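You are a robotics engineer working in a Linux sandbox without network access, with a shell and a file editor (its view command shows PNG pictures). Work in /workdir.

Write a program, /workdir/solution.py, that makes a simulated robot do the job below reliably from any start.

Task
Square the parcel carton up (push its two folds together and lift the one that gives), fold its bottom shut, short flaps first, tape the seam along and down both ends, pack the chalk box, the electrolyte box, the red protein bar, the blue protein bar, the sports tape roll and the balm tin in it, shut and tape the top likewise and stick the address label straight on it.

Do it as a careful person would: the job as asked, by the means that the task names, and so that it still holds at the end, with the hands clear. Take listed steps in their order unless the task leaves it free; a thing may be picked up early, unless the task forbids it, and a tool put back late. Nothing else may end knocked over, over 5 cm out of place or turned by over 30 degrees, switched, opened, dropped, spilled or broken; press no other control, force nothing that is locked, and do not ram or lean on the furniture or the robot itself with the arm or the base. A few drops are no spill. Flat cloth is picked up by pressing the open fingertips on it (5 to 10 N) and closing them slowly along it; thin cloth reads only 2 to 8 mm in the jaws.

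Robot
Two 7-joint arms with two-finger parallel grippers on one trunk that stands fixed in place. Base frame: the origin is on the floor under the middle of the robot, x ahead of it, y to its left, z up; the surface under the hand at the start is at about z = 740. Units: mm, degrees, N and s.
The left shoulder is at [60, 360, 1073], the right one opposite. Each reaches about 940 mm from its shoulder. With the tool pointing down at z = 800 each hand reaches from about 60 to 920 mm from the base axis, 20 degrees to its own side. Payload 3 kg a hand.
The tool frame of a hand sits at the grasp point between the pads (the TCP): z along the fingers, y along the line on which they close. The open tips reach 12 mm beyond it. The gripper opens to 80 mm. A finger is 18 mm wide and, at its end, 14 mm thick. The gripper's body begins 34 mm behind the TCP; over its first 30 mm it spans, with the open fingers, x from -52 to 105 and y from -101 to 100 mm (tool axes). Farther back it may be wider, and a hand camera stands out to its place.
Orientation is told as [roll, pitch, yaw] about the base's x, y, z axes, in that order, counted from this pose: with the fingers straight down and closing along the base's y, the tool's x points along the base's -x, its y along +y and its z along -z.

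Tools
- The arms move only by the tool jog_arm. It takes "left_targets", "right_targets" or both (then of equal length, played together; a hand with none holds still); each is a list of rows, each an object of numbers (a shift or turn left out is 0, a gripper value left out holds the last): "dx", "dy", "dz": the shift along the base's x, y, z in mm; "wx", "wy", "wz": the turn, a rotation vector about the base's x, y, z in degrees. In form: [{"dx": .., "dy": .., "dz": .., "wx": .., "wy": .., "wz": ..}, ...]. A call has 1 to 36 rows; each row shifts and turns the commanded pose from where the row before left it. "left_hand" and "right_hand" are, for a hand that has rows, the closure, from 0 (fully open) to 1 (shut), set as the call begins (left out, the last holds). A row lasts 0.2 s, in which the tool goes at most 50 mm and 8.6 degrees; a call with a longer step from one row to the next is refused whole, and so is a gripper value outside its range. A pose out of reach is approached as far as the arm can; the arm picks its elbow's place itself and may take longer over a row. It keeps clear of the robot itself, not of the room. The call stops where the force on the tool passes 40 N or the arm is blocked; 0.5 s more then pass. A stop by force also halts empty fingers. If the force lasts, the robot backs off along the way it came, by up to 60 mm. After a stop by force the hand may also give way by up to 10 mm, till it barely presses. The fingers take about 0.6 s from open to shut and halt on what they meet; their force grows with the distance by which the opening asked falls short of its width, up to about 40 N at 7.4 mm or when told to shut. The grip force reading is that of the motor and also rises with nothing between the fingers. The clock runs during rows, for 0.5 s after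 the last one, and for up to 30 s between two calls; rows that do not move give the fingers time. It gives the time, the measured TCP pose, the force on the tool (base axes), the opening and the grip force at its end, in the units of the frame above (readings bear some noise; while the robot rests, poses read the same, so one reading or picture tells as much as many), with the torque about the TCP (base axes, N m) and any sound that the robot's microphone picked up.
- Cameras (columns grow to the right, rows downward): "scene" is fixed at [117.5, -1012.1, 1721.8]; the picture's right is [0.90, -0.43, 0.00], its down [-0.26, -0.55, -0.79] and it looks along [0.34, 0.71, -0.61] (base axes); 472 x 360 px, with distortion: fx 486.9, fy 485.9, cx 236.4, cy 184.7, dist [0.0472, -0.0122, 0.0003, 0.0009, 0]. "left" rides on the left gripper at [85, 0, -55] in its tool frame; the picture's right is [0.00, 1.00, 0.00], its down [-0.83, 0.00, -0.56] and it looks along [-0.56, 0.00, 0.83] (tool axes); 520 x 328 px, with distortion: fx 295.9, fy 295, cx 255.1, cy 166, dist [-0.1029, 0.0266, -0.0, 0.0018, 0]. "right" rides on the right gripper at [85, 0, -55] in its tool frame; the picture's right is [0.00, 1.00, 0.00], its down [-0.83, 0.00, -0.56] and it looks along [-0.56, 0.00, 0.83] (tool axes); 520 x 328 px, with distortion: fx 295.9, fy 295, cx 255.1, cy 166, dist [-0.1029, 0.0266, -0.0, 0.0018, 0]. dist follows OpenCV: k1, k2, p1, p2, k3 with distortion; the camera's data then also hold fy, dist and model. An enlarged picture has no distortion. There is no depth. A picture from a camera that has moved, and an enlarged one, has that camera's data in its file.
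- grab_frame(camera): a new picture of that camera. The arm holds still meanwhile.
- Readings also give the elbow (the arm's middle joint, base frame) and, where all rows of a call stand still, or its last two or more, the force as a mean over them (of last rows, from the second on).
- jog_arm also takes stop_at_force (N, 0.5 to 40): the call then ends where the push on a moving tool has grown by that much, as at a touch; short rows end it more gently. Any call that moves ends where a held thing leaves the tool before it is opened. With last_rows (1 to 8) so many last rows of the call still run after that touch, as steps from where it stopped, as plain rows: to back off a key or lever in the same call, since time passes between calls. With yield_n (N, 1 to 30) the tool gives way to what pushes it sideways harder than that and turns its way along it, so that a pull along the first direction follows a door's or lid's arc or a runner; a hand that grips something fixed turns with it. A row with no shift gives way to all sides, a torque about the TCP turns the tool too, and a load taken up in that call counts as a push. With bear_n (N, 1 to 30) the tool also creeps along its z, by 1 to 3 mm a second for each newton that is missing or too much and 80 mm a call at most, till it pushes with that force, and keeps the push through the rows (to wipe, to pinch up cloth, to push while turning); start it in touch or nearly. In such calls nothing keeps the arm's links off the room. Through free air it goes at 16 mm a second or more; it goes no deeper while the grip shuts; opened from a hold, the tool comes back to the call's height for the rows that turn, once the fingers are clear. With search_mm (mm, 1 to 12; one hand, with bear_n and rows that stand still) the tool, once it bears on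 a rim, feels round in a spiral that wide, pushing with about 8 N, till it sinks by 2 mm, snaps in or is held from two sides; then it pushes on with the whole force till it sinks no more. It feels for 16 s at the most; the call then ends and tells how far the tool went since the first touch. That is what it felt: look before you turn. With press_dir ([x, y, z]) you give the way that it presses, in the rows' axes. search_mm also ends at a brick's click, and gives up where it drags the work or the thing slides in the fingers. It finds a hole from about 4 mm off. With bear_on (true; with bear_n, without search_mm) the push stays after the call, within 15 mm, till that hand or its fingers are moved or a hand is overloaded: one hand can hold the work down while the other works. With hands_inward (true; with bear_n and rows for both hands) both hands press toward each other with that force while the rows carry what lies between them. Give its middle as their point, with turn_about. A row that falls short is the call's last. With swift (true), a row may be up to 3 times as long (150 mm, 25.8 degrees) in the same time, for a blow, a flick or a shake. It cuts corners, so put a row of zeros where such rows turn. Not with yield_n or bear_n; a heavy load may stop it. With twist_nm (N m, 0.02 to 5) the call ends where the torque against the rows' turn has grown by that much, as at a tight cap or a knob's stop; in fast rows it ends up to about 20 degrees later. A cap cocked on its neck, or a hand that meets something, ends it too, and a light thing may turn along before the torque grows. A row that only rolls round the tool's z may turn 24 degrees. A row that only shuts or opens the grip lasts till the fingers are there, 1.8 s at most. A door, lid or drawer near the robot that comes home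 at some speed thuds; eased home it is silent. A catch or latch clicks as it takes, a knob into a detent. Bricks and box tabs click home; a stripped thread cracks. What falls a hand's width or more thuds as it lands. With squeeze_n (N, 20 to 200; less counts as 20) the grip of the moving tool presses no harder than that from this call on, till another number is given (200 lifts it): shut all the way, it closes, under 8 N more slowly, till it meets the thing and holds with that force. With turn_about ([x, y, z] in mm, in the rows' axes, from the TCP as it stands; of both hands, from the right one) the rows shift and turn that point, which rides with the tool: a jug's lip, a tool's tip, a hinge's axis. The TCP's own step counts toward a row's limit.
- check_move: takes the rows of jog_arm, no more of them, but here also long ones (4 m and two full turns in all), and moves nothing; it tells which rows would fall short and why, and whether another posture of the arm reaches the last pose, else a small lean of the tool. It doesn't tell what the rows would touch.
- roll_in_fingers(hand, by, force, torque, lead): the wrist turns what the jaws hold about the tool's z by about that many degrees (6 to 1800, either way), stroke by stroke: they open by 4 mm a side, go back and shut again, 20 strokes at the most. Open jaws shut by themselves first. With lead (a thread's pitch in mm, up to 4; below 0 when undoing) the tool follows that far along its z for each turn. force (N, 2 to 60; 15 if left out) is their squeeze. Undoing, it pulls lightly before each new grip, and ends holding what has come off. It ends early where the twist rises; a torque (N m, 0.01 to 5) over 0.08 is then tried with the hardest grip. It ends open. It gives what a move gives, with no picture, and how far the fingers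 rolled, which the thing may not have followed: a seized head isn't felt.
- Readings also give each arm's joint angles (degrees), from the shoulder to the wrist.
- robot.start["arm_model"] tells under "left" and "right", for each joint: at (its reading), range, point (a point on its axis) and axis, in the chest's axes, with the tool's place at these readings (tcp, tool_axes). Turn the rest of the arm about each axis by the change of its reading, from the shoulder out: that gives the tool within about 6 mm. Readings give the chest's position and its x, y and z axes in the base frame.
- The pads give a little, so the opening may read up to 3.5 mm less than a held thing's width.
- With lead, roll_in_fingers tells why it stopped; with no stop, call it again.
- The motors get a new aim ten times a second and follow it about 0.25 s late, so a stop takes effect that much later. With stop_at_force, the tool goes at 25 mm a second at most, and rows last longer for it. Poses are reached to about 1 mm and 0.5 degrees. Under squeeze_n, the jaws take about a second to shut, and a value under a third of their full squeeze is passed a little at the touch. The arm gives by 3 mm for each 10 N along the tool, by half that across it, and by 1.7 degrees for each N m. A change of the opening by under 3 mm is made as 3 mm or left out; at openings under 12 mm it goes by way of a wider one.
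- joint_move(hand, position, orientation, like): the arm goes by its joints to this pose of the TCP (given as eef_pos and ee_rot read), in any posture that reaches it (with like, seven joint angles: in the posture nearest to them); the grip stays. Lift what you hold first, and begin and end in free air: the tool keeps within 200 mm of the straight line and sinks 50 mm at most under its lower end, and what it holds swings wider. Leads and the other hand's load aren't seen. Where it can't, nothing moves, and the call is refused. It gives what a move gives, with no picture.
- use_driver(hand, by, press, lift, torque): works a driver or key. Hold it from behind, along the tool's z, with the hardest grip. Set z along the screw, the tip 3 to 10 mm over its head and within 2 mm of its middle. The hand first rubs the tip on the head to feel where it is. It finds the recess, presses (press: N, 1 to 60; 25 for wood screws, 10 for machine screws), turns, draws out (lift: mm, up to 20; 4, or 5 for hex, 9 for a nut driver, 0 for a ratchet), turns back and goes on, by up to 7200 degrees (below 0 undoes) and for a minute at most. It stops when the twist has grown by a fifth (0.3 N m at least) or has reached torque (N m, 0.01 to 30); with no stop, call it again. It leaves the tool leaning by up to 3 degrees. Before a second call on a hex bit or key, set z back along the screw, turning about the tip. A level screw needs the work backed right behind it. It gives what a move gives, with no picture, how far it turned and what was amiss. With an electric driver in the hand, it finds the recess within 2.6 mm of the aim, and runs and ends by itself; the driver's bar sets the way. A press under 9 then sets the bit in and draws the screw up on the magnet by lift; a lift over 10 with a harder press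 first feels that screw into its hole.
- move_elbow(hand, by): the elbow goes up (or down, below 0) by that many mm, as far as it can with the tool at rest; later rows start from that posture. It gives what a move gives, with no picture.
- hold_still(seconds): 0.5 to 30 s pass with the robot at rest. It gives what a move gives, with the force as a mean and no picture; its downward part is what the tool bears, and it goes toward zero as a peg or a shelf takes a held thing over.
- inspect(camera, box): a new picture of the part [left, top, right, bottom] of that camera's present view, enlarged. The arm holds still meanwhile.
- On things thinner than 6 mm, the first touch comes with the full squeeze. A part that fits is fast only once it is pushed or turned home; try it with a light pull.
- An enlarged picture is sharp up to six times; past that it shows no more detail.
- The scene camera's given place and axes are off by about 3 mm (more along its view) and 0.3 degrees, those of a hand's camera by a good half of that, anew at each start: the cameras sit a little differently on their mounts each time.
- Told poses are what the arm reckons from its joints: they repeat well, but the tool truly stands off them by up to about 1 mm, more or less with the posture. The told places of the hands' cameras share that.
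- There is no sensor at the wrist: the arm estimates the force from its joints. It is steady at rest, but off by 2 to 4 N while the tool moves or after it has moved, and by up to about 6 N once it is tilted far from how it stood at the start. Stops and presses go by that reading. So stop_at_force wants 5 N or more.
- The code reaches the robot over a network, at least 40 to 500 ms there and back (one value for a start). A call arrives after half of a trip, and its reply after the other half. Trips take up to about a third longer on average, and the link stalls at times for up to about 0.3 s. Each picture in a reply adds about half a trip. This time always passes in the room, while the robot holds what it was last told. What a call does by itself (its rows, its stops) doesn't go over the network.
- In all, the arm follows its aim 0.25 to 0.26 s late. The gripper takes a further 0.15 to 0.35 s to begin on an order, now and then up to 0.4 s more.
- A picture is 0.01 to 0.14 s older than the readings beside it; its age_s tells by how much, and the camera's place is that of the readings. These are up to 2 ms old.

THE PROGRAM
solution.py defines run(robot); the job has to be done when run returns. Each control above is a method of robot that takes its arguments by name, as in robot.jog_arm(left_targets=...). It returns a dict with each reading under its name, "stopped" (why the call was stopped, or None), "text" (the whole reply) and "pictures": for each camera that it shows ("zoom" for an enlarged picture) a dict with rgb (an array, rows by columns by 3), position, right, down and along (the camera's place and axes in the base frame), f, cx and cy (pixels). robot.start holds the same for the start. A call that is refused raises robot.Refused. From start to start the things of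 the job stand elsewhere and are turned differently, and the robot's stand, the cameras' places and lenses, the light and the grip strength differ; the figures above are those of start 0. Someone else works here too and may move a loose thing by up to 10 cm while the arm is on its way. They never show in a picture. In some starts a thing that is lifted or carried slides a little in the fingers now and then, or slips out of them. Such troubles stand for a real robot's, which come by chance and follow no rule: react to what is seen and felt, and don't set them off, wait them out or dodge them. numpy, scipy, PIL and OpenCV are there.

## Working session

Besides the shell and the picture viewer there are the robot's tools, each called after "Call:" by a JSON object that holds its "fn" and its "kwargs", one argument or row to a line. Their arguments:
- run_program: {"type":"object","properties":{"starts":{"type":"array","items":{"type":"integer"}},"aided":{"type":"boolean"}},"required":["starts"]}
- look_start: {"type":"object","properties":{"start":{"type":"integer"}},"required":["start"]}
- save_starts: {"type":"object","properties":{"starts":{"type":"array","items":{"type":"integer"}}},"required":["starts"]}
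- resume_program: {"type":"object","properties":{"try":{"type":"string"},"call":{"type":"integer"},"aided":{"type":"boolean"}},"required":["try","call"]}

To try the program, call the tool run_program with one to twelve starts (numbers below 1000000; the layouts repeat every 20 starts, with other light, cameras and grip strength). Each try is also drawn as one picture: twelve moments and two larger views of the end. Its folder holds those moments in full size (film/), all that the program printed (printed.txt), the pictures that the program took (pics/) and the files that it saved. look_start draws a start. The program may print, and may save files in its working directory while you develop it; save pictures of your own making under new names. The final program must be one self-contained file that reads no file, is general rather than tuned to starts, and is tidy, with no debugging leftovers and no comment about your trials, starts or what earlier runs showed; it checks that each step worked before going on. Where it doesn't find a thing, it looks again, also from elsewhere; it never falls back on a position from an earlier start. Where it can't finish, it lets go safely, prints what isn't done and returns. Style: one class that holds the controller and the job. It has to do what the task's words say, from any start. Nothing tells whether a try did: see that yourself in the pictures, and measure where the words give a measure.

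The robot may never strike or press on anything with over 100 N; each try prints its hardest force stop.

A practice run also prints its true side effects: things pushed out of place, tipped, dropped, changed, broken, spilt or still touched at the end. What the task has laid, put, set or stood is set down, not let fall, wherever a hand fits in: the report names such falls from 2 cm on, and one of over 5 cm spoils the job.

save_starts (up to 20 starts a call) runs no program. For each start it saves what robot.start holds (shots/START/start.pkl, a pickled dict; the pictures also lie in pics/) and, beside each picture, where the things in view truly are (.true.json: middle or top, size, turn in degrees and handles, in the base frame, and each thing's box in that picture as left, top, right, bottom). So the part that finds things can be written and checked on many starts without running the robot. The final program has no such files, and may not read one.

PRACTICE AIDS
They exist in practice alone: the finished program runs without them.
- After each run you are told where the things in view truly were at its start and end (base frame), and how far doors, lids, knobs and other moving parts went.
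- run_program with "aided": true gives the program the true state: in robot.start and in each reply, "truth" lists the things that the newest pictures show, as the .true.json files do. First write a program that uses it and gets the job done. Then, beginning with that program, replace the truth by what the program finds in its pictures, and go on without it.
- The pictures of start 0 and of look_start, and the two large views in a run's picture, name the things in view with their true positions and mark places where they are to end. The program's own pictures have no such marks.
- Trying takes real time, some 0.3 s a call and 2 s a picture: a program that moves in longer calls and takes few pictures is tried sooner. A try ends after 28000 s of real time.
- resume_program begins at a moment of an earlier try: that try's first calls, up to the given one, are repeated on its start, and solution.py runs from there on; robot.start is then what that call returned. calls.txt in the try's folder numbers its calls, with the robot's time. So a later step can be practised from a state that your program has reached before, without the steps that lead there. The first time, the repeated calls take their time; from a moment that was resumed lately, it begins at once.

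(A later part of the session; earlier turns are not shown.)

```bash
cd /workdir && sed -n 1,302p src/d_job.py
```

```text
class Packer:
    """Drives the robot through the job."""

    def __init__(self, robot):
        self.robot = robot
        self.last = robot.start
        chest = np.array(self.last["chest position"], float)
        self.arms = {h: read_arm(self.last["arm_model"][h], chest) for h in HANDS}
        self.aim = {h: self.pose(h) for h in HANDS}         # where each hand was last told to go
        self.loads = {}                                     # what each hand carries
        self.packing = "left"                               # the hand that handles the items at present
        self.dropped = set()                                # the items that may have got into the carton
        self.fallen = set()                                 # what has slipped out and has not been seen since
        self.cameras = {}
        self.things = dict(THINGS)
        self.poses = {}                                     # where each thing on the table was seen last
        self.site = BEST_SITE                               # where the carton is worked on
        self.corners = None                                 # of the table
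        self.gun_home = None                                # where the gun belongs, while it is away from there
        self.gun_seat = None                                # where it was lifted last
        self.taped = False                                  # whether a strip is laid and has yet to be checked

    def steps(self):
        return [("find the things", self.survey),
                ("make room", self.make_room),
                ("open the carton", self.open_up),
                ("square it", self.square_up),
                ("fold the bottom shut", partial(self.fold, ON_LEGS)),
                ("tape the bottom", partial(self.seal, ON_LEGS)),
                ("keep the room free", self.make_room),
                ("turn the carton over", self.turn_over),
                *[("pack the " + name, partial(self.pack, name)) for name in ITEMS],
                ("fold the top shut", partial(self.fold, UPRIGHT)),
                ("tape the top", partial(self.seal, UPRIGHT)),
                ("take the label", self.take_label),
                ("stick the label on", self.stick_label),
                ("put the tape gun back", self.return_gun)]

    def run(self):
        steps = self.steps()
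        for k, (what, step) in enumerate(steps):
            self.trace("== " + what)
            for tries_left in reversed(range(6)):
                try:
                    for hand in HANDS:
                        self.unload(hand)
                    step()
                    break
                except Exception as why:                    # whatever goes wrong, the hands have to get clear
                    print(f"Trouble in trying to {what}: {why}")
                    self.trouble()
                    self.get_clear(not tries_left)
            else:
                return print("Not done: " + ", ".join(what for what, _ in steps[k:]) + ".")
        print("The parcel is packed, taped and labelled.")

    def get_clear(self, for_good):
        """Draws the hands back and sets their loads down, so that a step can begin anew or the work can end.

        The left hand goes last, since it may hold the carton against the pull of the tape.
        """
        unload = partial(self.unload, for_good=for_good)
        for clear, hand in [(self.back_off, "right"), (unload, "right"), (self.back_off, "left"), (unload, "left"),
                            (self.park, "right"), (self.park, "left")]:
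            try:
                clear(hand)
            except (Trouble, self.robot.Refused) as why:
                print(f"The {hand} hand does not get clear: {why}")

    def unload(self, hand, for_good=False):
        """Sets down what a hand still carries; the label stays in it as long as the work goes on."""
        if self.holds(hand) and (for_good or self.loads[hand].name != "label"):
            self.put_back(hand)

    # ---- moving ----

    def pose(self, hand):
        turn = Rotation.from_euler("xyz", self.last[hand + "_ee_rot"], degrees=True)
        return np.array(self.last[hand + "_eef_pos"], float), turn.as_matrix() @ DOWN

    def opening(self, hand):
        return float(self.last[hand + "_opening"])

    def joints(self, hand):
        return np.radians(self.last[hand + "_joint angles"])

    def move(self, step=45, turn=8, jaws=None, may_stop=False, **options):
        """Takes the hands through lists of poses together; jaws gives openings in mm. Tells why it stopped, if so."""
        ways = {h: options.pop(h) for h in HANDS if h in options}
        ways = {h: way if isinstance(way, list) else [way] for h, way in ways.items()}
        paths = {h: [self.aim[h]] for h in ways}
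        for k in range(max(map(len, ways.values()))):
            goals = {h: way[min(k, len(way) - 1)] for h, way in ways.items()}
            n = max(between(paths[h][-1], goals[h], step, turn) for h in ways)
            for h in ways:
                paths[h] += blend(paths[h][-1], goals[h], n)
        for h, opening in (jaws or {}).items():
            options[h + "_hand"] = float(np.clip(1 - opening / 80, 0, 1))
        for k in range(0, len(next(iter(paths.values()))) - 1, 36):
            for h, path in paths.items():
                options[h + "_targets"] = [self.row(a, b) for a, b in zip(path[k:k + 36], path[k + 1:k + 37])]
            self.last = self.robot.jog_arm(**options)
            short = [line for line in self.last["text"].splitlines() if "out of reach" in line or "would meet" in line]
            why = self.last["stopped"] or "".join(short)
            if why:
                self.aim.update({h: self.pose(h) for h in ways})
                if may_stop:
                    return why
                raise Trouble(why)
        self.aim.update({h: path[-1] for h, path in paths.items()})
        return None

    @staticmethod
    def row(a, b):
        turn = Rotation.from_matrix(b[1] @ a[1].T).as_rotvec(degrees=True)
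        return dict(zip(("dx", "dy", "dz", "wx", "wy", "wz"), map(float, np.r_[b[0] - a[0], turn])))

    def nudge(self, hand, by, **options):
        return self.move(**{hand: shifted(self.aim[hand], by)}, **options)

    def set_jaws(self, hand, opening, rows=4, **options):
        """Opens or shuts the jaws, waits for them and gives their opening."""
        self.move(**{hand: [self.aim[hand]] * rows}, jaws={hand: opening}, **options)
        return self.opening(hand)

    def wait(self, seconds):
        self.last = self.robot.hold_still(seconds=float(seconds))

    def room(self, points, *ignored):
        """How far points keep from the things on the table."""
        gaps = [distance(points, self.things[name].bodies, pose)
                for name, pose in self.poses.items() if name not in ignored]
        return np.min([np.full(points.shape[:-1], 1e3), *gaps], axis=0)

    def hand_room(self, hand, pose, opening, *ignored):
        points = np.vstack([pose[0] + hull(opening) @ pose[1].T, wrist(pose, self.arms[hand].points[0])])
        return self.room(points, *ignored).min()

    def raised(self, hand, pose, height):
        """A pose that much higher and, where the arm would have to fold tightly, farther from the shoulder."""
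        wrist = (pose[0] - 210 * pose[1][:, 2] - self.arms[hand].points[0]) * (1, 1, 0)
        outward = max(0, 360 - np.linalg.norm(wrist)) * np.interp(height, [45, 130], [0, 1])
        return shifted(pose, Z * height + unit(wrist) * outward)

    def other_arm(self, hand):
        return skeleton(self.arms[OTHER[hand]], self.joints(OTHER[hand])[None])[0]

    def plan(self, hand, path, like=None):
        """The room that an arm has along a path, and the posture to begin it in; like asks for one of that kind."""
        def gap(limbs):
            apart = np.linalg.norm(limbs[:, :, None] - other, axis=3).min((1, 2))
            return np.minimum(apart - 120, self.room(limbs[:, :16]).min(1) - 45)

        other = self.other_arm(hand)[slice(None) if like is None else slice(2, 6)]
        near = self.joints(hand) if like is None else np.radians(like)
        return best_posture(self.arms[hand], path, near, gap, like is not None)

    def outline(self, hand):
        """Points on a hand and on its load, in the tool's axes."""
        return np.vstack([hull(self.opening(hand)), *[self.loads[h].points for h in self.loads if h == hand]])

    def clearance(self, hand, q):
        """How far a hand and its load keep, in each posture, from the things on the table and from the arms."""
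        tcp, R = forward(self.arms[hand], q)[:2]
        points = tcp[:, None] + self.outline(hand) @ R.transpose(0, 2, 1)
        limbs = np.vstack([self.other_arm(hand), skeleton(self.arms[hand], q[:1])[0, 2:6]])
        gaps = np.min([points[..., 2] - TABLE - 40, self.room(points), cKDTree(limbs).query(points)[0] - 70], axis=0)
        return np.minimum(gaps.min(1), self.room(skeleton(self.arms[hand], q)[:, 10:26]).min(1) - 50)

    def detour(self, hand, start, goal):
        """Postures that lead from start to goal, with a bulge where the even way would graze something."""
        arm, rng = self.arms[hand], np.random.default_rng(0)
        wanted = min(35, *self.clearance(hand, np.array([start, goal]))) - 5

        def spare(bulges):
            vias = [np.clip(start + (goal - start) * k + bulges, arm.low + 0.1, arm.high - 0.1) for k in (0.2, 0.8)]
            stops = [start + 0 * bulges, *vias, goal + 0 * bulges]
            q = np.concatenate([np.linspace(a, b, n) for a, b, n in zip(stops, stops[1:], (6, 14, 6))])
            return self.clearance(hand, q.reshape(-1, 7)).reshape(len(q), -1).min(0), np.stack(vias, 1)

        best = np.zeros((1, 7))
        if spare(best)[0][0] > wanted:
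            return [goal]
        for spread in (0.3, 0.2, 0.1):
            bulges = np.vstack([best, best + rng.normal(0, spread, (60, 7))])
            room, vias = spare(bulges)
            k = np.argmax(np.minimum(room, wanted) - 15 * np.linalg.norm(bulges, axis=1))
            best = bulges[k:k + 1]
        if room[k] < wanted - 10: self.trace("swing%d" % room[k])
        if room[k] < min(wanted, 0) - 15:
            raise Trouble(f"the {hand} hand finds no free way")
        return [*vias[k], goal]

    def swing(self, hand, path, like=None, jog=False):
        """Goes through free air to the first pose of a path, in a posture that suits the whole path."""
        if not jog and between(self.aim[hand], path[0], 15, 8) > 1:
            room, posture = self.plan(hand, path, like)
            self.planned(hand, room, path)
            if room < -60:
                raise Trouble(f"the {hand} arm does not reach")
            for stop in self.detour(hand, self.joints(hand), posture):
                self.turn_joints(hand, stop)
        self.move(**{hand: path[0]})

    def turn_joints(self, hand, goal, halvings=3):
        """Moves the joints evenly to a posture; a way that the robot finds too curved is taken in parts."""
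        tcp, R = forward(self.arms[hand], goal[None])[:2]
        try:
            self.last = self.robot.joint_move(
                hand=hand, position=tcp[0].tolist(), like=np.degrees(goal).tolist(),
                orientation=Rotation.from_matrix(R[0] @ DOWN).as_euler("xyz", degrees=True).tolist())
        except self.robot.Refused as why:
            if not halvings:
                raise Trouble(str(why))
            self.turn_joints(hand, (self.joints(hand) + goal) / 2, halvings - 1)
            return self.turn_joints(hand, goal, halvings - 1)
        self.aim[hand] = self.pose(hand)
        if self.last["stopped"]:
            raise Trouble(self.last["stopped"])

    def park(self, *hands):
        """Takes hands aside, to where they watch the carton."""
        for hand in hands:
            side = 1 if hand == "left" else -1
            self.swing(hand, [viewpoint(self.site + Z * 150, level(-70 * side), 48, 560)], PARK_POSTURE)

    def back_off(self, hand):
        """Draws a hand back and up from where it works; what it does not carry, it lets go."""
        self.aim[hand] = self.pose(hand)
        if hand in self.loads:
            self.set_jaws(hand, 0, may_stop=True)
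        else:
            self.set_jaws(hand, max(40, self.opening(hand) + 16), squeeze_n=200, may_stop=True)
        if self.aim[hand][0][2] < TABLE + 330:
            self.nudge(hand, -50 * self.aim[hand][1][:, 2] + Z * 10, step=10, may_stop=True)
            self.nudge(hand, Z * 90, step=20, may_stop=True)

    # ---- carrying ----

    def lift(self, hand, name, grip, points, width):
        """Lifts the thing of this width that a hand has gripped; the points outline it in its own axes."""
        seat = self.poses[name]
        self.loads[hand] = Load(name, seat, grip, (placed(points, seat) - grip[0]) @ grip[1], width)
        if not self.holds(hand):
            raise Trouble(f"the {name} is not in the fingers")
        del self.poses[name]
        self.move(**{hand: shifted(grip, Z * 30)}, step=6)
        self.move(**{hand: [self.raised(hand, grip, h) for h in (60, 150)]}, step=20)

    def holds(self, hand):
        """Tells if a hand has a load; one that has slipped out is to be looked for below the hand."""
        if hand in self.loads and abs(self.opening(hand) - self.loads[hand].width) > 6:
            load = self.loads.pop(hand)
            self.poses[load.name] = load.seat + (self.pose(hand)[0] - load.grip[0]) * (1, 1, 0)
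            self.fallen.add(load.name)
        return hand in self.loads

    def release(self, hand, opening):
        self.set_jaws(hand, min(80, opening), squeeze_n=200)
        del self.loads[hand]

    def put_back(self, hand, seat=None):
        """Sets what a hand carries down where it was taken, or else at a pose."""
        load = self.loads[hand]
        seat = load.seat if seat is None else seat
        grip = moved(load.grip, load.seat, seat)
        self.swing(hand, [self.raised(hand, grip, h) for h in (140, 45, 0)])
        self.move(**{hand: shifted(grip, Z * 60)}, stop_at_force=14)
        self.move(**{hand: shifted(grip, -Z * 2)}, step=3, stop_at_force=12, may_stop=True)
        self.release(hand, load.width + 30)
        self.poses[load.name] = seat
        self.move(**{hand: shifted(grip, Z * 45)}, step=12)
        self.move(**{hand: self.raised(hand, grip, 130)})

    def bear_on(self, hand, touch, goal):
        """Presses a hand's fingertips on a thing, from the pose where they touch it, to slide that toward a goal."""
        self.swing(hand, [shifted(touch, Z * 60), touch, goal])
        self.move(**{hand: shifted(touch, Z * 20)}, stop_at_force=14)
        self.move(**{hand: shifted(touch, Z * 4)}, step=4, stop_at_force=14)
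        for _ in range(12):
            self.nudge(hand, -Z * 1.2)
            if self.last[hand + "_wrist_force"][2] > 12:
                self.trace("pressed")
                return
        raise Trouble("the fingertips find no hold")

    def drag(self, hand, name, touch, shift):
        self.bear_on(hand, touch, shifted(touch, shift))
        self.nudge(hand, shift, step=5)
        self.trace("slid")
        self.nudge(hand, Z * 50, step=10)
        self.poses[name] = self.poses[name] + shift

    def drag_carton(self, along, height, shift):
        centre, length, _ = self.place("carton")
        tool = lean(length * np.sign(-length[1]), 0)
        self.set_jaws("left", 66)
        self.drag("left", "carton", touching(centre + length * along + Z * height, Z, tool), shift)

    # ---- looking ----
```

```bash
cd /workdir && sed -n 302,410p src/d_job.py; echo ......; sed -n 1310,1392p src/d_job.py; grep -n -i "label\|feeder" src/a_head.py src/c_see.py
```

```text
    def snap(self, hand):
        return self.robot.grab_frame(camera=hand)["pictures"][hand]

    def look(self, hand):
        return sort_colours(self.snap(hand), self.cameras[hand], self.pose(hand), self.opening(hand))

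    def place(self, name):
        """A thing's middle on the table, the direction of its length, and the direction to the right of that."""
        x, y, yaw = self.poses[name][:3]
        return vec(x, y, TABLE), level(yaw), level(yaw - 90)

    def expect(self, thing, *shape, at=None):
        """Notes the form that the carton should have now and, if it was moved, its middle and yaw."""
        pose = self.poses["carton"][:3] if at is None else (*at[0][:2], at[1])
        self.things["carton"], self.poses["carton"] = thing, vec(*pose, *shape)

    def sight(self, name, views, rigid=True):
        """Looks for a thing in views, first where it was seen last; notes its pose and tells if it was found."""
        forms = FORMS[name] if name in self.fallen else [self.things[name]]
        tracked = name in self.poses and name not in self.fallen
        nearby = (*fit(views, forms[0], self.poses[name], rigid), forms[0]) if tracked else (0, None, forms[0])
        matches = [nearby] if nearby[0] >= forms[0].least else [
            (quality, pose, form) for form in forms for view in views for quality, pose in search(view, form)
            if self.room(sight_line(view, pose), name).min() > 0]
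        self.seen(name, matches + [nearby], views)
        matches = [match for match in matches if match[0] >= match[2].least]
        if name in ITEMS and nearby[0] > 0.55 and self.is_at(name, nearby[1]):     # dim in the hand's shadow
            matches.append(nearby)
        if matches:
            _, self.poses[name], self.things[name] = max(matches, key=lambda m: m[0] + 0.06 * (m[2] is forms[0]))
            self.fallen.discard(name)
        return bool(matches)

    def find(self, name, *hands, rigid=True):
        """Looks for a thing from where these hands are, and if need be with the last of them from elsewhere."""
        if name not in self.fallen and self.sight(name, [self.look(h) for h in hands], rigid):
            return
        hand = hands[-1]
        side = 1 if hand == "left" else -1
        spots = [self.place(name)[0]] if name in self.poses else []
        for spot in spots + [vec(x, y * side, TABLE) for y in (330, 100, 520, -80) for x in (680, 450, 820)]:
            if self.plan(hand, [overlook(spot)])[0] > 8:
                self.swing(hand, [overlook(spot)])
                if self.sight(name, [self.look(hand)], rigid):
                    return
        raise Trouble(f"the {name} is not to be found")

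    def is_at(self, name, pose):
        return abs(self.poses[name] - pose)[:3].max() < 12

    def sightings(self, name, *hands):
        """Gives a thing's place, to go toward, again and again till a look from there shows that it has stayed."""
        for _ in range(5):
            before = self.poses[name]
            yield self.place(name)
            self.find(name, *hands)
            if self.is_at(name, before):
                yield self.place(name)
                return
        raise Trouble(f"the {name} does not stay in one place")

    def approach(self, hand, name, grasp):
        """Brings a hand close over a thing and gives its grip; begins anew if the thing moves.

        grasp() picks the grip and the poses that are to follow it.
        """
        for trust in (False, True, True):
            for _ in self.sightings(name, hand):
                seat, (grip, *onward) = self.poses[name], grasp()
                self.swing(hand, [self.raised(hand, grip, h) for h in (130, 45, 0)] + onward)
            self.move(**{hand: shifted(grip, Z * 45)}, stop_at_force=14)
            if (self.sight(name, [self.look(hand)]) or trust) and self.is_at(name, seat):
                return moved(grip, seat, self.poses[name])
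            self.move(**{hand: self.raised(hand, grip, 130)})
        raise Trouble(f"the {name} does not stay in one place")

    def watch(self):
        """Has both hands stand back and look at the carton; gives the numbers of its shape."""
        self.park(*HANDS)
        self.find("carton", *HANDS, rigid=False)
        return self.poses["carton"][3:]

    def survey(self):
        """Looks the table over, calibrates the hands' cameras, finds all things and chooses where to work."""
        shots = {h: [] for h in HANDS}
        for spots in SURVEY:
            self.move(**{h: viewpoint(vec(*spot, TABLE), X, np.interp(spot[0], [450, 900], [5, 25]), 560)
                         for h, spot in zip(HANDS, spots)}, jaws=dict(left=80, right=80))
            for h in HANDS:
                shots[h].append((self.snap(h), self.pose(h)))
        self.cameras = {h: calibrate([picture for picture, _ in shots[h]]) for h in HANDS}
        views = [sort_colours(picture, self.cameras[h], pose, 80) for h in HANDS for picture, pose in shots[h]]
        for name in ("carton", "tape gun", "leaflet", "label", *reversed(ITEMS)):
            if not self.sight(name, views) and name != "leaflet":
                self.find(name, "left" if name in ITEMS else "right")
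        self.corners = table_corners(views)
        self.fence()
        self.choose_site()

    def fence(self):
        """Notes what bounds the table: the wall behind all things, and the benches next door with what is on them."""
        self.poses["wall"] = vec(max(self.corners[1, 0], *[pose[0] + 150 for pose in self.poses.values()]), 0, 90)
        self.poses["right bench"] = vec(0, self.corners[0, 1] - 30, 0)
        self.poses["left bench"] = vec(0, self.corners[1, 1] + 100, 180)

    # ---- after a fall ----

    def recover(self, name):
......
        self.move(**{hand: at(330)})

    # ---- the label ----

    def take_label(self):
        """Scoops the label's free end up with the lower finger, pinches it and lifts it off the feeder."""
        def grasp(side, skew):
            tool = frame(d * cos(54) - Z * sin(54), Z * side) @ rot(Y, skew)
            return centre - d * 35 + Z * 76.5 - tool[:, 2] * 12, tool

        def way(how):
            return [shifted(grasp(*how), by) for by in (Z * 65 - d * 24, -d * 24, 0, Z * 19 + d * 5, Z * 110)]

        def merit(how):
            return (min(15, self.plan("right", way(how))[0]) - abs(how[1]) / 5
                    + min(10, self.hand_room("right", way(how)[1], 36, "label")))

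        self.set_jaws("right", 36)
        centre, d, _ = self.place("label")
        how = max([(side, skew) for side in (1, -1) for skew in (0, 20, -20)], key=merit)
        for centre, d, _ in self.sightings("label", "right"):
            self.swing("right", way(how))
        self.move(right=way(how)[1], step=20)
        self.move(right=way(how)[2:4], step=4)
        self.trace("scooped", "right")
        self.set_jaws("right", 0)
        self.trace("label %d %d" % how, "right")
        self.move(right=way(how)[4], step=5)
        left_over = share(self.look("right"), THINGS["label"].shape(), self.poses["label"], "white")
        self.trace("peeled %.2f" % left_over, "right")
        if left_over > 0.5:
            raise Trouble("it stays on the feeder")
        self.loads["right"] = Load("label", self.poses["label"], grasp(*how), block(50, 50, 20, 110), 0)

    def stick_label(self):
        """Lays the label on the near flap, along the seam, presses it down all over and sees that it lies straight."""
        def hold(height):
            back = np.interp(height, [34, 50, 70, 85], [103, 98, 86, 73.5])
            load = self.loads["right"]
            tool = rot(far, 54 - 40) @ rot(Z, heading(s) - load.seat[2]) @ load.grip[1]
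            return middle + s * (62 - back) + Z * height + 12 * (s * cos(40) - Z * sin(40) - tool[:, 2]), tool

        def dab(along, height):
            return middle + s * along + Z * (14.9 + height), lean(-s, 30)

        self.set_jaws("left", 30)
        for _ in range(4):
            seat, (centre, s, far) = self.poses["carton"], self.place("carton")
            middle = centre - far * 43.5 + Z * UPRIGHT
            if "right" in self.loads:
                self.swing("right", [hold(130), hold(34)])
            self.swing("left", [dab(130, 90), dab(45, 0), dab(-50, 0)])
            if self.sight("carton", [self.look("left")]) and self.is_at("carton", seat):
                break
            self.watch()
        else:
            raise Trouble("the carton does not stay in one place")
        self.poses["carton"] = seat     # one close view tells that it has stayed, but two tell its yaw better
        self.trace("over", "left")
        if "right" in self.loads:
            self.move(right=[hold(h) for h in (85, 70, 50, 34)], step=6)
            self.move(left=dab(42, 15))
            self.move(left=dab(42, -3), step=3)
            self.trace("press", "left")
            self.release("right", 16)
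            self.nudge("right", -s * 32 + Z * 8, step=3)
            self.nudge("right", -s * 60 + Z * 80)
        for opening in (4, 30, 50):
            self.move(left=[dab(45, 8)] * 3, jaws=dict(left=opening), step=20)
            self.move(left=[dab(along, h) for along in np.linspace(45, -50, 7) for h in (5, 1, -3, -3, 5)], step=20)
        self.nudge("left", Z * 100 + s * 40)
        self.watch()
        quality, pose = fit([self.look(h) for h in HANDS], STUCK_LABEL, vec(*middle[:2], heading(s)))
        self.trace("end q%.2f s %.1f far %.1f turn %.1f" % (quality, (pose - self.place("carton")[0]) @ s,
                   (pose - self.place("carton")[0]) @ far, pose[2] - self.poses["carton"][2]), "left")
        if quality < 0.8 or abs(wrap(pose[2] - self.poses["carton"][2], 180)) > 6:
            raise Trouble("it does not lie flat and straight")


def run(robot):
    Packer(robot).run()
src/a_head.py:1:"""Erects, packs, tapes and labels a parcel carton with two arms.
src/c_see.py:198:    labels, stats = cv2.connectedComponentsWithStats(bare, connectivity=4)[1:3]
src/c_see.py:199:    return np.percentile(grid[labels == 1 + np.argmax(stats[1:, 4]), :2], [1, 99], axis=0)
src/c_see.py:303:    "label": Thing(lambda: [block(114, 76, 75, 75)], weights(-1, white=1, grey=-0.1), (["white"], 75, 3000, 12000),
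src/c_see.py:331:STUCK_LABEL = THINGS["label"]._replace(shape=lambda: [block(114, 76, UPRIGHT, UPRIGHT)])
```

View /workdir/runs/113_start251/film.png

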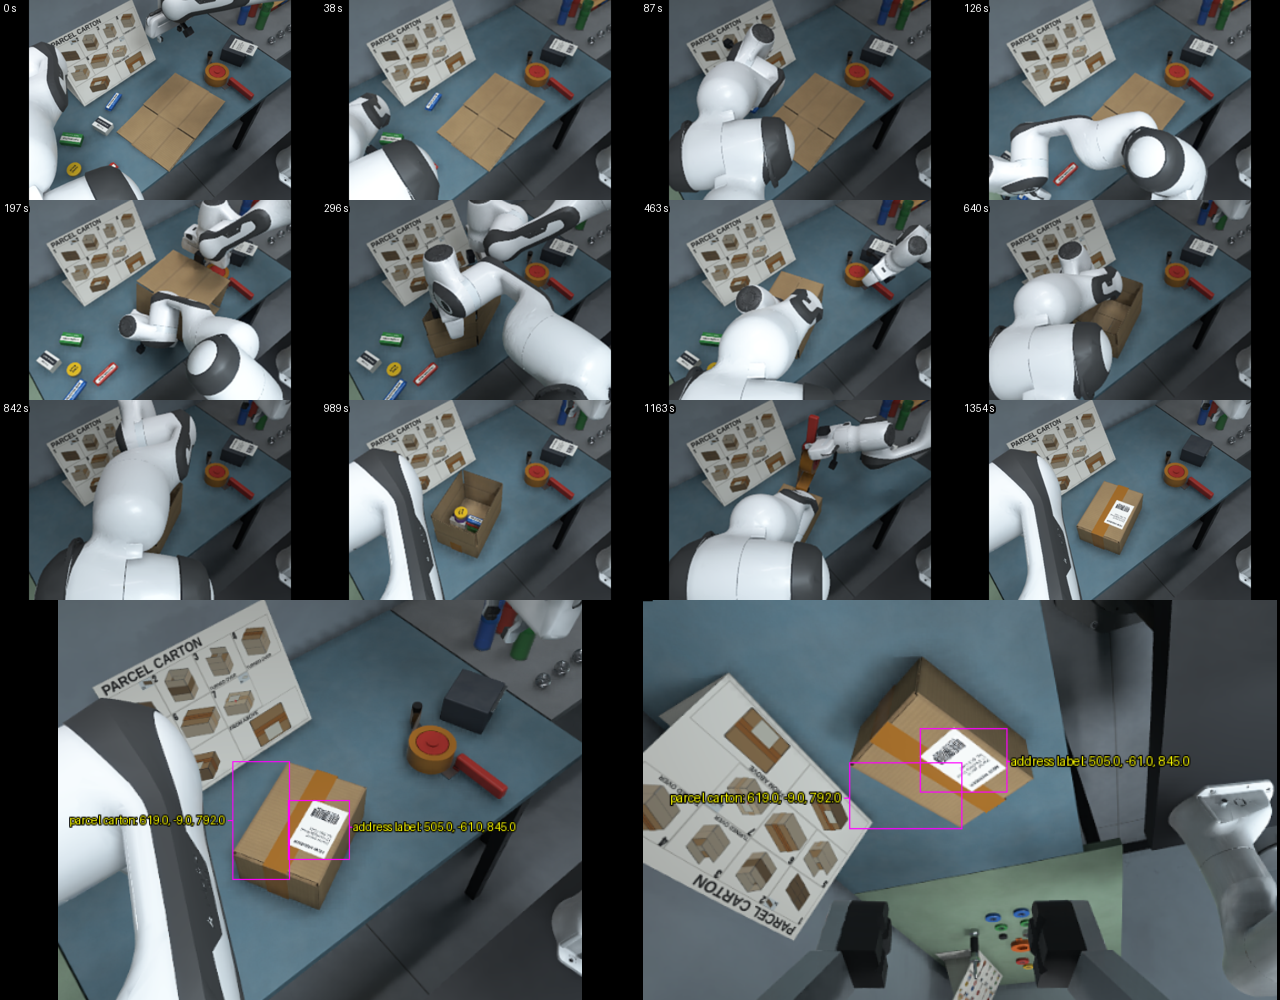

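```bash
cd /workdir && tail -75 runs/113_start247/calls.txt | tr '\n' ';' | cut -c1-2500; echo; ls runs/113_start251 runs/113_start251/film | head -40; ls runs/113_start251/pics | tail -24 | tr '\n' ' '; cat dev/e_label.py | head -60; grep -l "stick the label on" runs/*/printed.txt | xargs grep -H "stick the label on" | cut -c1-200
```

```text
691 1331.8 s jog_arm;692 1332.6 s jog_arm;693 1333.4 s jog_arm;694 1334.2 s jog_arm;695 1335.0 s jog_arm;696 1335.8 s jog_arm;697 1338.4 s jog_arm;698 1340.0 s jog_arm;699 1343.0 s joint_move;700 1343.9 s jog_arm;701 1344.0 s grab_frame;702 1345.0 s jog_arm;703 1346.2 s joint_move;704 1347.0 s jog_arm;705 1351.4 s jog_arm;706 1356.6 s jog_arm;707 1358.4 s jog_arm;708 1359.8 s jog_arm;709 1361.0 s jog_arm;710 1362.3 s joint_move;711 1363.2 s jog_arm;712 1366.6 s joint_move;713 1367.4 s jog_arm;714 1367.5 s grab_frame;715 1367.8 s grab_frame;716 1369.8 s jog_arm;717 1373.7 s joint_move;718 1374.5 s jog_arm;719 1374.6 s grab_frame;720 1375.6 s jog_arm;721 1377.0 s jog_arm;722 1380.4 s jog_arm;723 1382.2 s jog_arm;724 1386.7 s jog_arm;725 1386.8 s grab_frame;726 1388.8 s jog_arm;727 1391.7 s joint_move;728 1393.9 s joint_move;729 1394.7 s jog_arm;730 1396.7 s joint_move;731 1397.6 s jog_arm;732 1397.7 s grab_frame;733 1402.3 s jog_arm;734 1403.5 s jog_arm;735 1405.3 s jog_arm;736 1406.9 s jog_arm;737 1407.9 s jog_arm;738 1409.7 s jog_arm;739 1411.5 s jog_arm;740 1413.1 s jog_arm;741 1414.9 s jog_arm;742 1416.7 s jog_arm;743 1418.3 s jog_arm;744 1421.6 s joint_move;745 1422.4 s jog_arm;746 1424.9 s joint_move;747 1425.7 s jog_arm;748 1427.5 s jog_arm;749 1429.9 s joint_move;750 1430.7 s jog_arm;751 1430.8 s grab_frame;752 1433.2 s jog_arm;753 1441.0 s jog_arm;754 1443.0 s jog_arm;755 1450.6 s jog_arm;756 1452.6 s jog_arm;757 1460.2 s jog_arm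;758 1461.5 s jog_arm;759 1463.9 s joint_move;760 1464.8 s jog_arm;761 1465.5 s jog_arm;762 1465.7 s grab_frame;763 1465.9 s grab_frame;764 1466.2 s grab_frame;765 1466.5 s grab_frame;

runs/113_start251:
calls.txt
film
film.png
pics
printed.txt
solution.py

runs/113_start251/film:
00_0s.png
01_38s.png
02_87s.png
03_126s.png
04_197s.png
05_296s.png
06_463s.png
07_640s.png
08_842s.png
09_989s.png
10_1163s.png
11_1354s.png
663_right.json 663_right.png 667_right.json 667_right.png 673_right.json 673_right.png 679_left.json 679_left.png 699_left.json 699_left.png 703_left.json 703_left.png 704_right.json 704_right.png 707_left.json 707_left.png 718_left.json 718_left.png 719_right.json 719_right.png 720_left.json 720_left.png 721_right.json 721_right.png def run(robot):
    b=Packer(robot); c=vec(513,-13,740); s=level(116.8); b.centre=c; b.height=105; far=np.cross(s,Z)
    def lab():
        t=b.T.get('address label')
        if t: d=vec(*t['centre'])-c; log('     ',round(d@s,1),round(d@far,1),t['centre'][2],t['yaw'],t['tilt'],t['foot_top_z'])
    try:
        mid=c-far*44+Z*105; end=mid+s*57
        def hold(h,pitch=40):
            return end-s*np.interp(h,[34,50,70,85,200],[103,98,86,73.5,73.5])+Z*h,frame(s*cos(pitch)-Z*sin(pitch),Z)
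        def wipe(a,h): return mid+s*a+Z*(14.9+h),lean(-s,30)
        b.load['right']=np.array([[0,-10,80,45.]])
        b.swing('right',[hold(130),hold(85),hold(34)]); log(np.degrees(b.joints('right')).round())
        b.set_jaws('left',30); b.swing('left',[wipe(130,90),wipe(45,0),wipe(-50,0)])
        b.trace('over','left'); lab()
        for h in (85,70,50,34):
            b.move(right=hold(h),step=6); b.trace('h%d'%h,'left'); lab()
        b.move(left=wipe(52,15)); b.move(left=wipe(52,-2.5),step=3); b.trace('press','left'); lab()
        b.move(left=wipe(25,-2.5),step=5); b.trace('wipe','left'); lab()
        b.set_jaws('right',16); b.trace('open','right'); lab()
        for k in range(4):
            b.nudge('right',-s*8+Z*2,step=3); b.trace('back','right'); lab()
    except Trouble as t: log('TROUBLE',t); b.trace('x')
runs/079_start24/printed.txt:Could not fold the bottom shut: left hand out of reach, approached as far as the arm can: row 2 (row 2: the arm would meet the robot's body; short by 15.0 mm and 0.0 degre
runs/081_start20/printed.txt:Could not open the carton: stopped in row 4 (left hand): the force on the tool passed its limit at 40 N (the readings are from after the stop); the commanded pose is now t
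runs/081_start22/printed.txt:Could not tape the bottom: stopped (right hand): the force on the tool passed its limit at 46 N (the readings are from after the stop); the commanded pose is now the measu
runs/081_start24/printed.txt:Could not tape the bottom: right hand out of reach, approached as far as the arm can: row 4 (row 4: the arm would meet the other arm; short by 7.0 mm and 1.0 degrees). Not
runs/081_start28/printed.txt:Could not open the carton: it does not stay open. Not done: open the carton, square it, fold the bottom shut, tape the bottom, turn the carton over, pack the chalk box, pa
runs/081_start37/printed.txt:Could not tape the bottom: right hand out of reach, approached as far as the arm can: row 1 (row 1: the arm would meet the other arm; short by 6.0 mm and 0.0 degrees). Not
runs/082_start44/printed.txt:Not done: pack the red protein bar, pack the blue protein bar, pack the sports tape roll, pack the balm tin, fold the top shut, tape the top, stick the label on.
runs/082_start48/printed.txt:Not done: pack the blue protein bar, pack the sports tape roll, pack the balm tin, fold the top shut, tape the top, stick the label on.
runs/082_start53/printed.txt:Not done: square it, fold the bottom shut, tape the bottom, turn the carton over, pack the chalk box, pack the electrolyte box, pack the red protein bar, pack the blue pro
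runs/084_start41/printed.txt:Not done: tape the bottom, turn the carton over, pack the chalk box, pack the electrolyte box, pack the red protein bar, pack the blue protein bar, pack the sports tape ro
runs/084_start42/printed.txt:Not done: tape the bottom, turn the carton over, pack the chalk box, pack the electrolyte box, pack the red protein bar, pack the blue protein bar, pack the sports tape ro
runs/084_start47/printed.txt:Not done: tape the bottom, turn the carton over, pack the chalk box, pack the electrolyte box, pack the red protein bar, pack the blue protein bar, pack the sports tape ro
runs/084_start57/printed.txt:Not done: tape the bottom, turn the carton over, pack the chalk box, pack the electrolyte box, pack the red protein bar, pack the blue protein bar, pack the sports tape ro
runs/084_start59/printed.txt:Not done: tape the bottom, turn the carton over, pack the chalk box, pack the electrolyte box, pack the red protein bar, pack the blue protein bar, pack the sports tape ro
runs/084_start60/printed.txt:Not done: tape the bottom, turn the carton over, pack the chalk box, pack the electrolyte box, pack the red protein bar, pack the blue protein bar, pack the sports tape ro
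runs/086_start101/printed.txt:Not done: tape the bottom, turn the carton over, pack the chalk box, pack the electrolyte box, pack the red protein bar, pack the blue protein bar, pack the sports tape r
runs/086_start106/printed.txt:Not done: pack the red protein bar, pack the blue protein bar, pack the sports tape roll, pack the balm tin, fold the top shut, tape the top, take the label, stick the la
runs/086_start113/printed.txt:Not done: square it, fold the bottom shut, tape the bottom, turn the carton over, pack the chalk box, pack the electrolyte box, pack the red protein bar, pack the blue pr
runs/090_start125/printed.txt:Not done: pack the red protein bar, pack the blue protein bar, pack the sports tape roll, pack the balm tin, fold the top shut, tape the top, take the label, stick the la
runs/090_start131/printed.txt:Not done: pack the blue protein bar, pack the sports tape roll, pack the balm tin, fold the top shut, tape the top, take the label, stick the label on, put the tape gun b
runs/090_start135/printed.txt:Not done: tape the bottom, keep the room free, turn the carton over, pack the chalk box, pack the electrolyte box, pack the red protein bar, pack the blue protein bar, pa
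runs/091_start147/printed.txt:Not done: tape the bottom, keep the room free, turn the carton over, pack the chalk box, pack the electrolyte box, pack the red protein bar, pack the blue protein bar, pa
runs/091_start149/printed.txt:Not done: pack the red protein bar, pack the blue protein bar, pack the sports tape roll, pack the balm tin, fold the top shut, tape the top, take the label, stick the la
runs/092_start147/printed.txt:Not done: tape the top, take the label, stick the label on, put the tape gun back.
runs/093_start169/printed.txt:Not done: pack the red protein bar, pack the blue protein bar, pack the sports tape roll, pack the balm tin, fold the top shut, tape the top, take the label, stick the la
runs/094_start167/printed.txt:Not done: tape the top, take the label, stick the label on, put the tape gun back.
runs/096_start135/printed.txt:Not done: pack the sports tape roll, pack the balm tin, fold the top shut, tape the top, take the label, stick the label on, put the tape gun back.
runs/096_start175/printed.txt:Not done: tape the bottom, keep the room free, turn the carton over, pack the chalk box, pack the electrolyte box, pack the red protein bar, pack the blue protein bar, pa
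runs/096_start42/printed.txt:Not done: pack the red protein bar, pack the blue protein bar, pack the sports tape roll, pack the balm tin, fold the top shut, tape the top, take the label, stick the lab
runs/097_start182/printed.txt:Not done: fold the top shut, tape the top, take the label, stick the label on, put the tape gun back.
runs/097_start185/printed.txt:Not done: fold the top shut, tape the top, take the label, stick the label on, put the tape gun back.
runs/097_start188/printed.txt:Not done: fold the top shut, tape the top, take the label, stick the label on, put the tape gun back.
runs/097_start42/printed.txt:Not done: fold the top shut, tape the top, take the label, stick the label on, put the tape gun back.
runs/098_start190/printed.txt:Not done: fold the bottom shut, tape the bottom, keep the room free, turn the carton over, pack the chalk box, pack the electrolyte box, pack the red protein bar, pack th
runs/098_start192/printed.txt:Not done: fold the bottom shut, tape the bottom, keep the room free, turn the carton over, pack the chalk box, pack the electrolyte box, pack the red protein bar, pack th
runs/098_start193/printed.txt:Not done: fold the bottom shut, tape the bottom, keep the room free, turn the carton over, pack the chalk box, pack the electrolyte box, pack the red protein bar, pack th
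runs/098_start195/printed.txt:Not done: fold the bottom shut, tape the bottom, keep the room free, turn the carton over, pack the chalk box, pack the electrolyte box, pack the red protein bar, pack th
runs/098_start205/printed.txt:Not done: fold the bottom shut, tape the bottom, keep the room free, turn the carton over, pack the chalk box, pack the electrolyte box, pack the red protein bar, pack th
runs/098_start208/printed.txt:Not done: fold the bottom shut, tape the bottom, keep the room free, turn the carton over, pack the chalk box, pack the electrolyte box, pack the red protein bar, pack th
runs/099_start195/printed.txt:Not done: pack the red protein bar, pack the blue protein bar, pack the sports tape roll, pack the balm tin, fold the top shut, tape the top, take the label, stick the la
runs/100_start214/printed.txt:Not done: pack the balm tin, fold the top shut, tape the top, take the label, stick the label on, put the tape gun back.
runs/100_start216/printed.txt:Not done: pack the sports tape roll, pack the balm tin, fold the top shut, tape the top, take the label, stick the label on, put the tape gun back.
runs/100_start219/printed.txt:Not done: pack the balm tin, fold the top shut, tape the top, take the label, stick the label on, put the tape gun back.
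runs/103_start238/printed.txt:Not done: pack the balm tin, fold the top shut, tape the top, take the label, stick the label on, put the tape gun back.
runs/104_start228/printed.txt:Not done: pack the blue protein bar, pack the sports tape roll, pack the balm tin, fold the top shut, tape the top, take the label, stick the label on, put the tape gun b
runs/104_start232/printed.txt:Not done: tape the bottom, keep the room free, turn the carton over, pack the chalk box, pack the electrolyte box, pack the red protein bar, pack the blue protein bar, pa
runs/104_start242/printed.txt:Not done: pack the balm tin, fold the top shut, tape the top, take the label, stick the label on, put the tape gun back.
runs/104_start245/printed.txt:Not done: pack the balm tin, fold the top shut, tape the top, take the label, stick the label on, put the tape gun back.
runs/104_start246/printed.txt:Not done: pack the balm tin, fold the top shut, tape the top, take the label, stick the label on, put the tape gun back.
runs/107_start228/printed.txt:Not done: pack the red protein bar, pack the blue protein bar, pack the sports tape roll, pack the balm tin, fold the top shut, tape the top, take the label, stick the la
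runs/109_start228/printed.txt:Not done: pack the sports tape roll, pack the balm tin, fold the top shut, tape the top, take the label, stick the label on, put the tape gun back.
runs/109_start237/printed.txt:Not done: pack the blue protein bar, pack the sports tape roll, pack the balm tin, fold the top shut, tape the top, take the label, stick the label on, put the tape gun b
runs/109_start246/printed.txt:Not done: pack the sports tape roll, pack the balm tin, fold the top shut, tape the top, take the label, stick the label on, put the tape gun back.
runs/113_start247/printed.txt:Trouble in trying to stick the label on: stopped in row 2 (right hand): the force on the tool passed its limit at 43 N (the readings are from after the stop); the command
runs/113_start251/printed.txt:Trouble in trying to stick the label on: stopped in row 7 (right hand): the force on the tool passed its limit at 102 N (the readings are from after the stop); the comman
```

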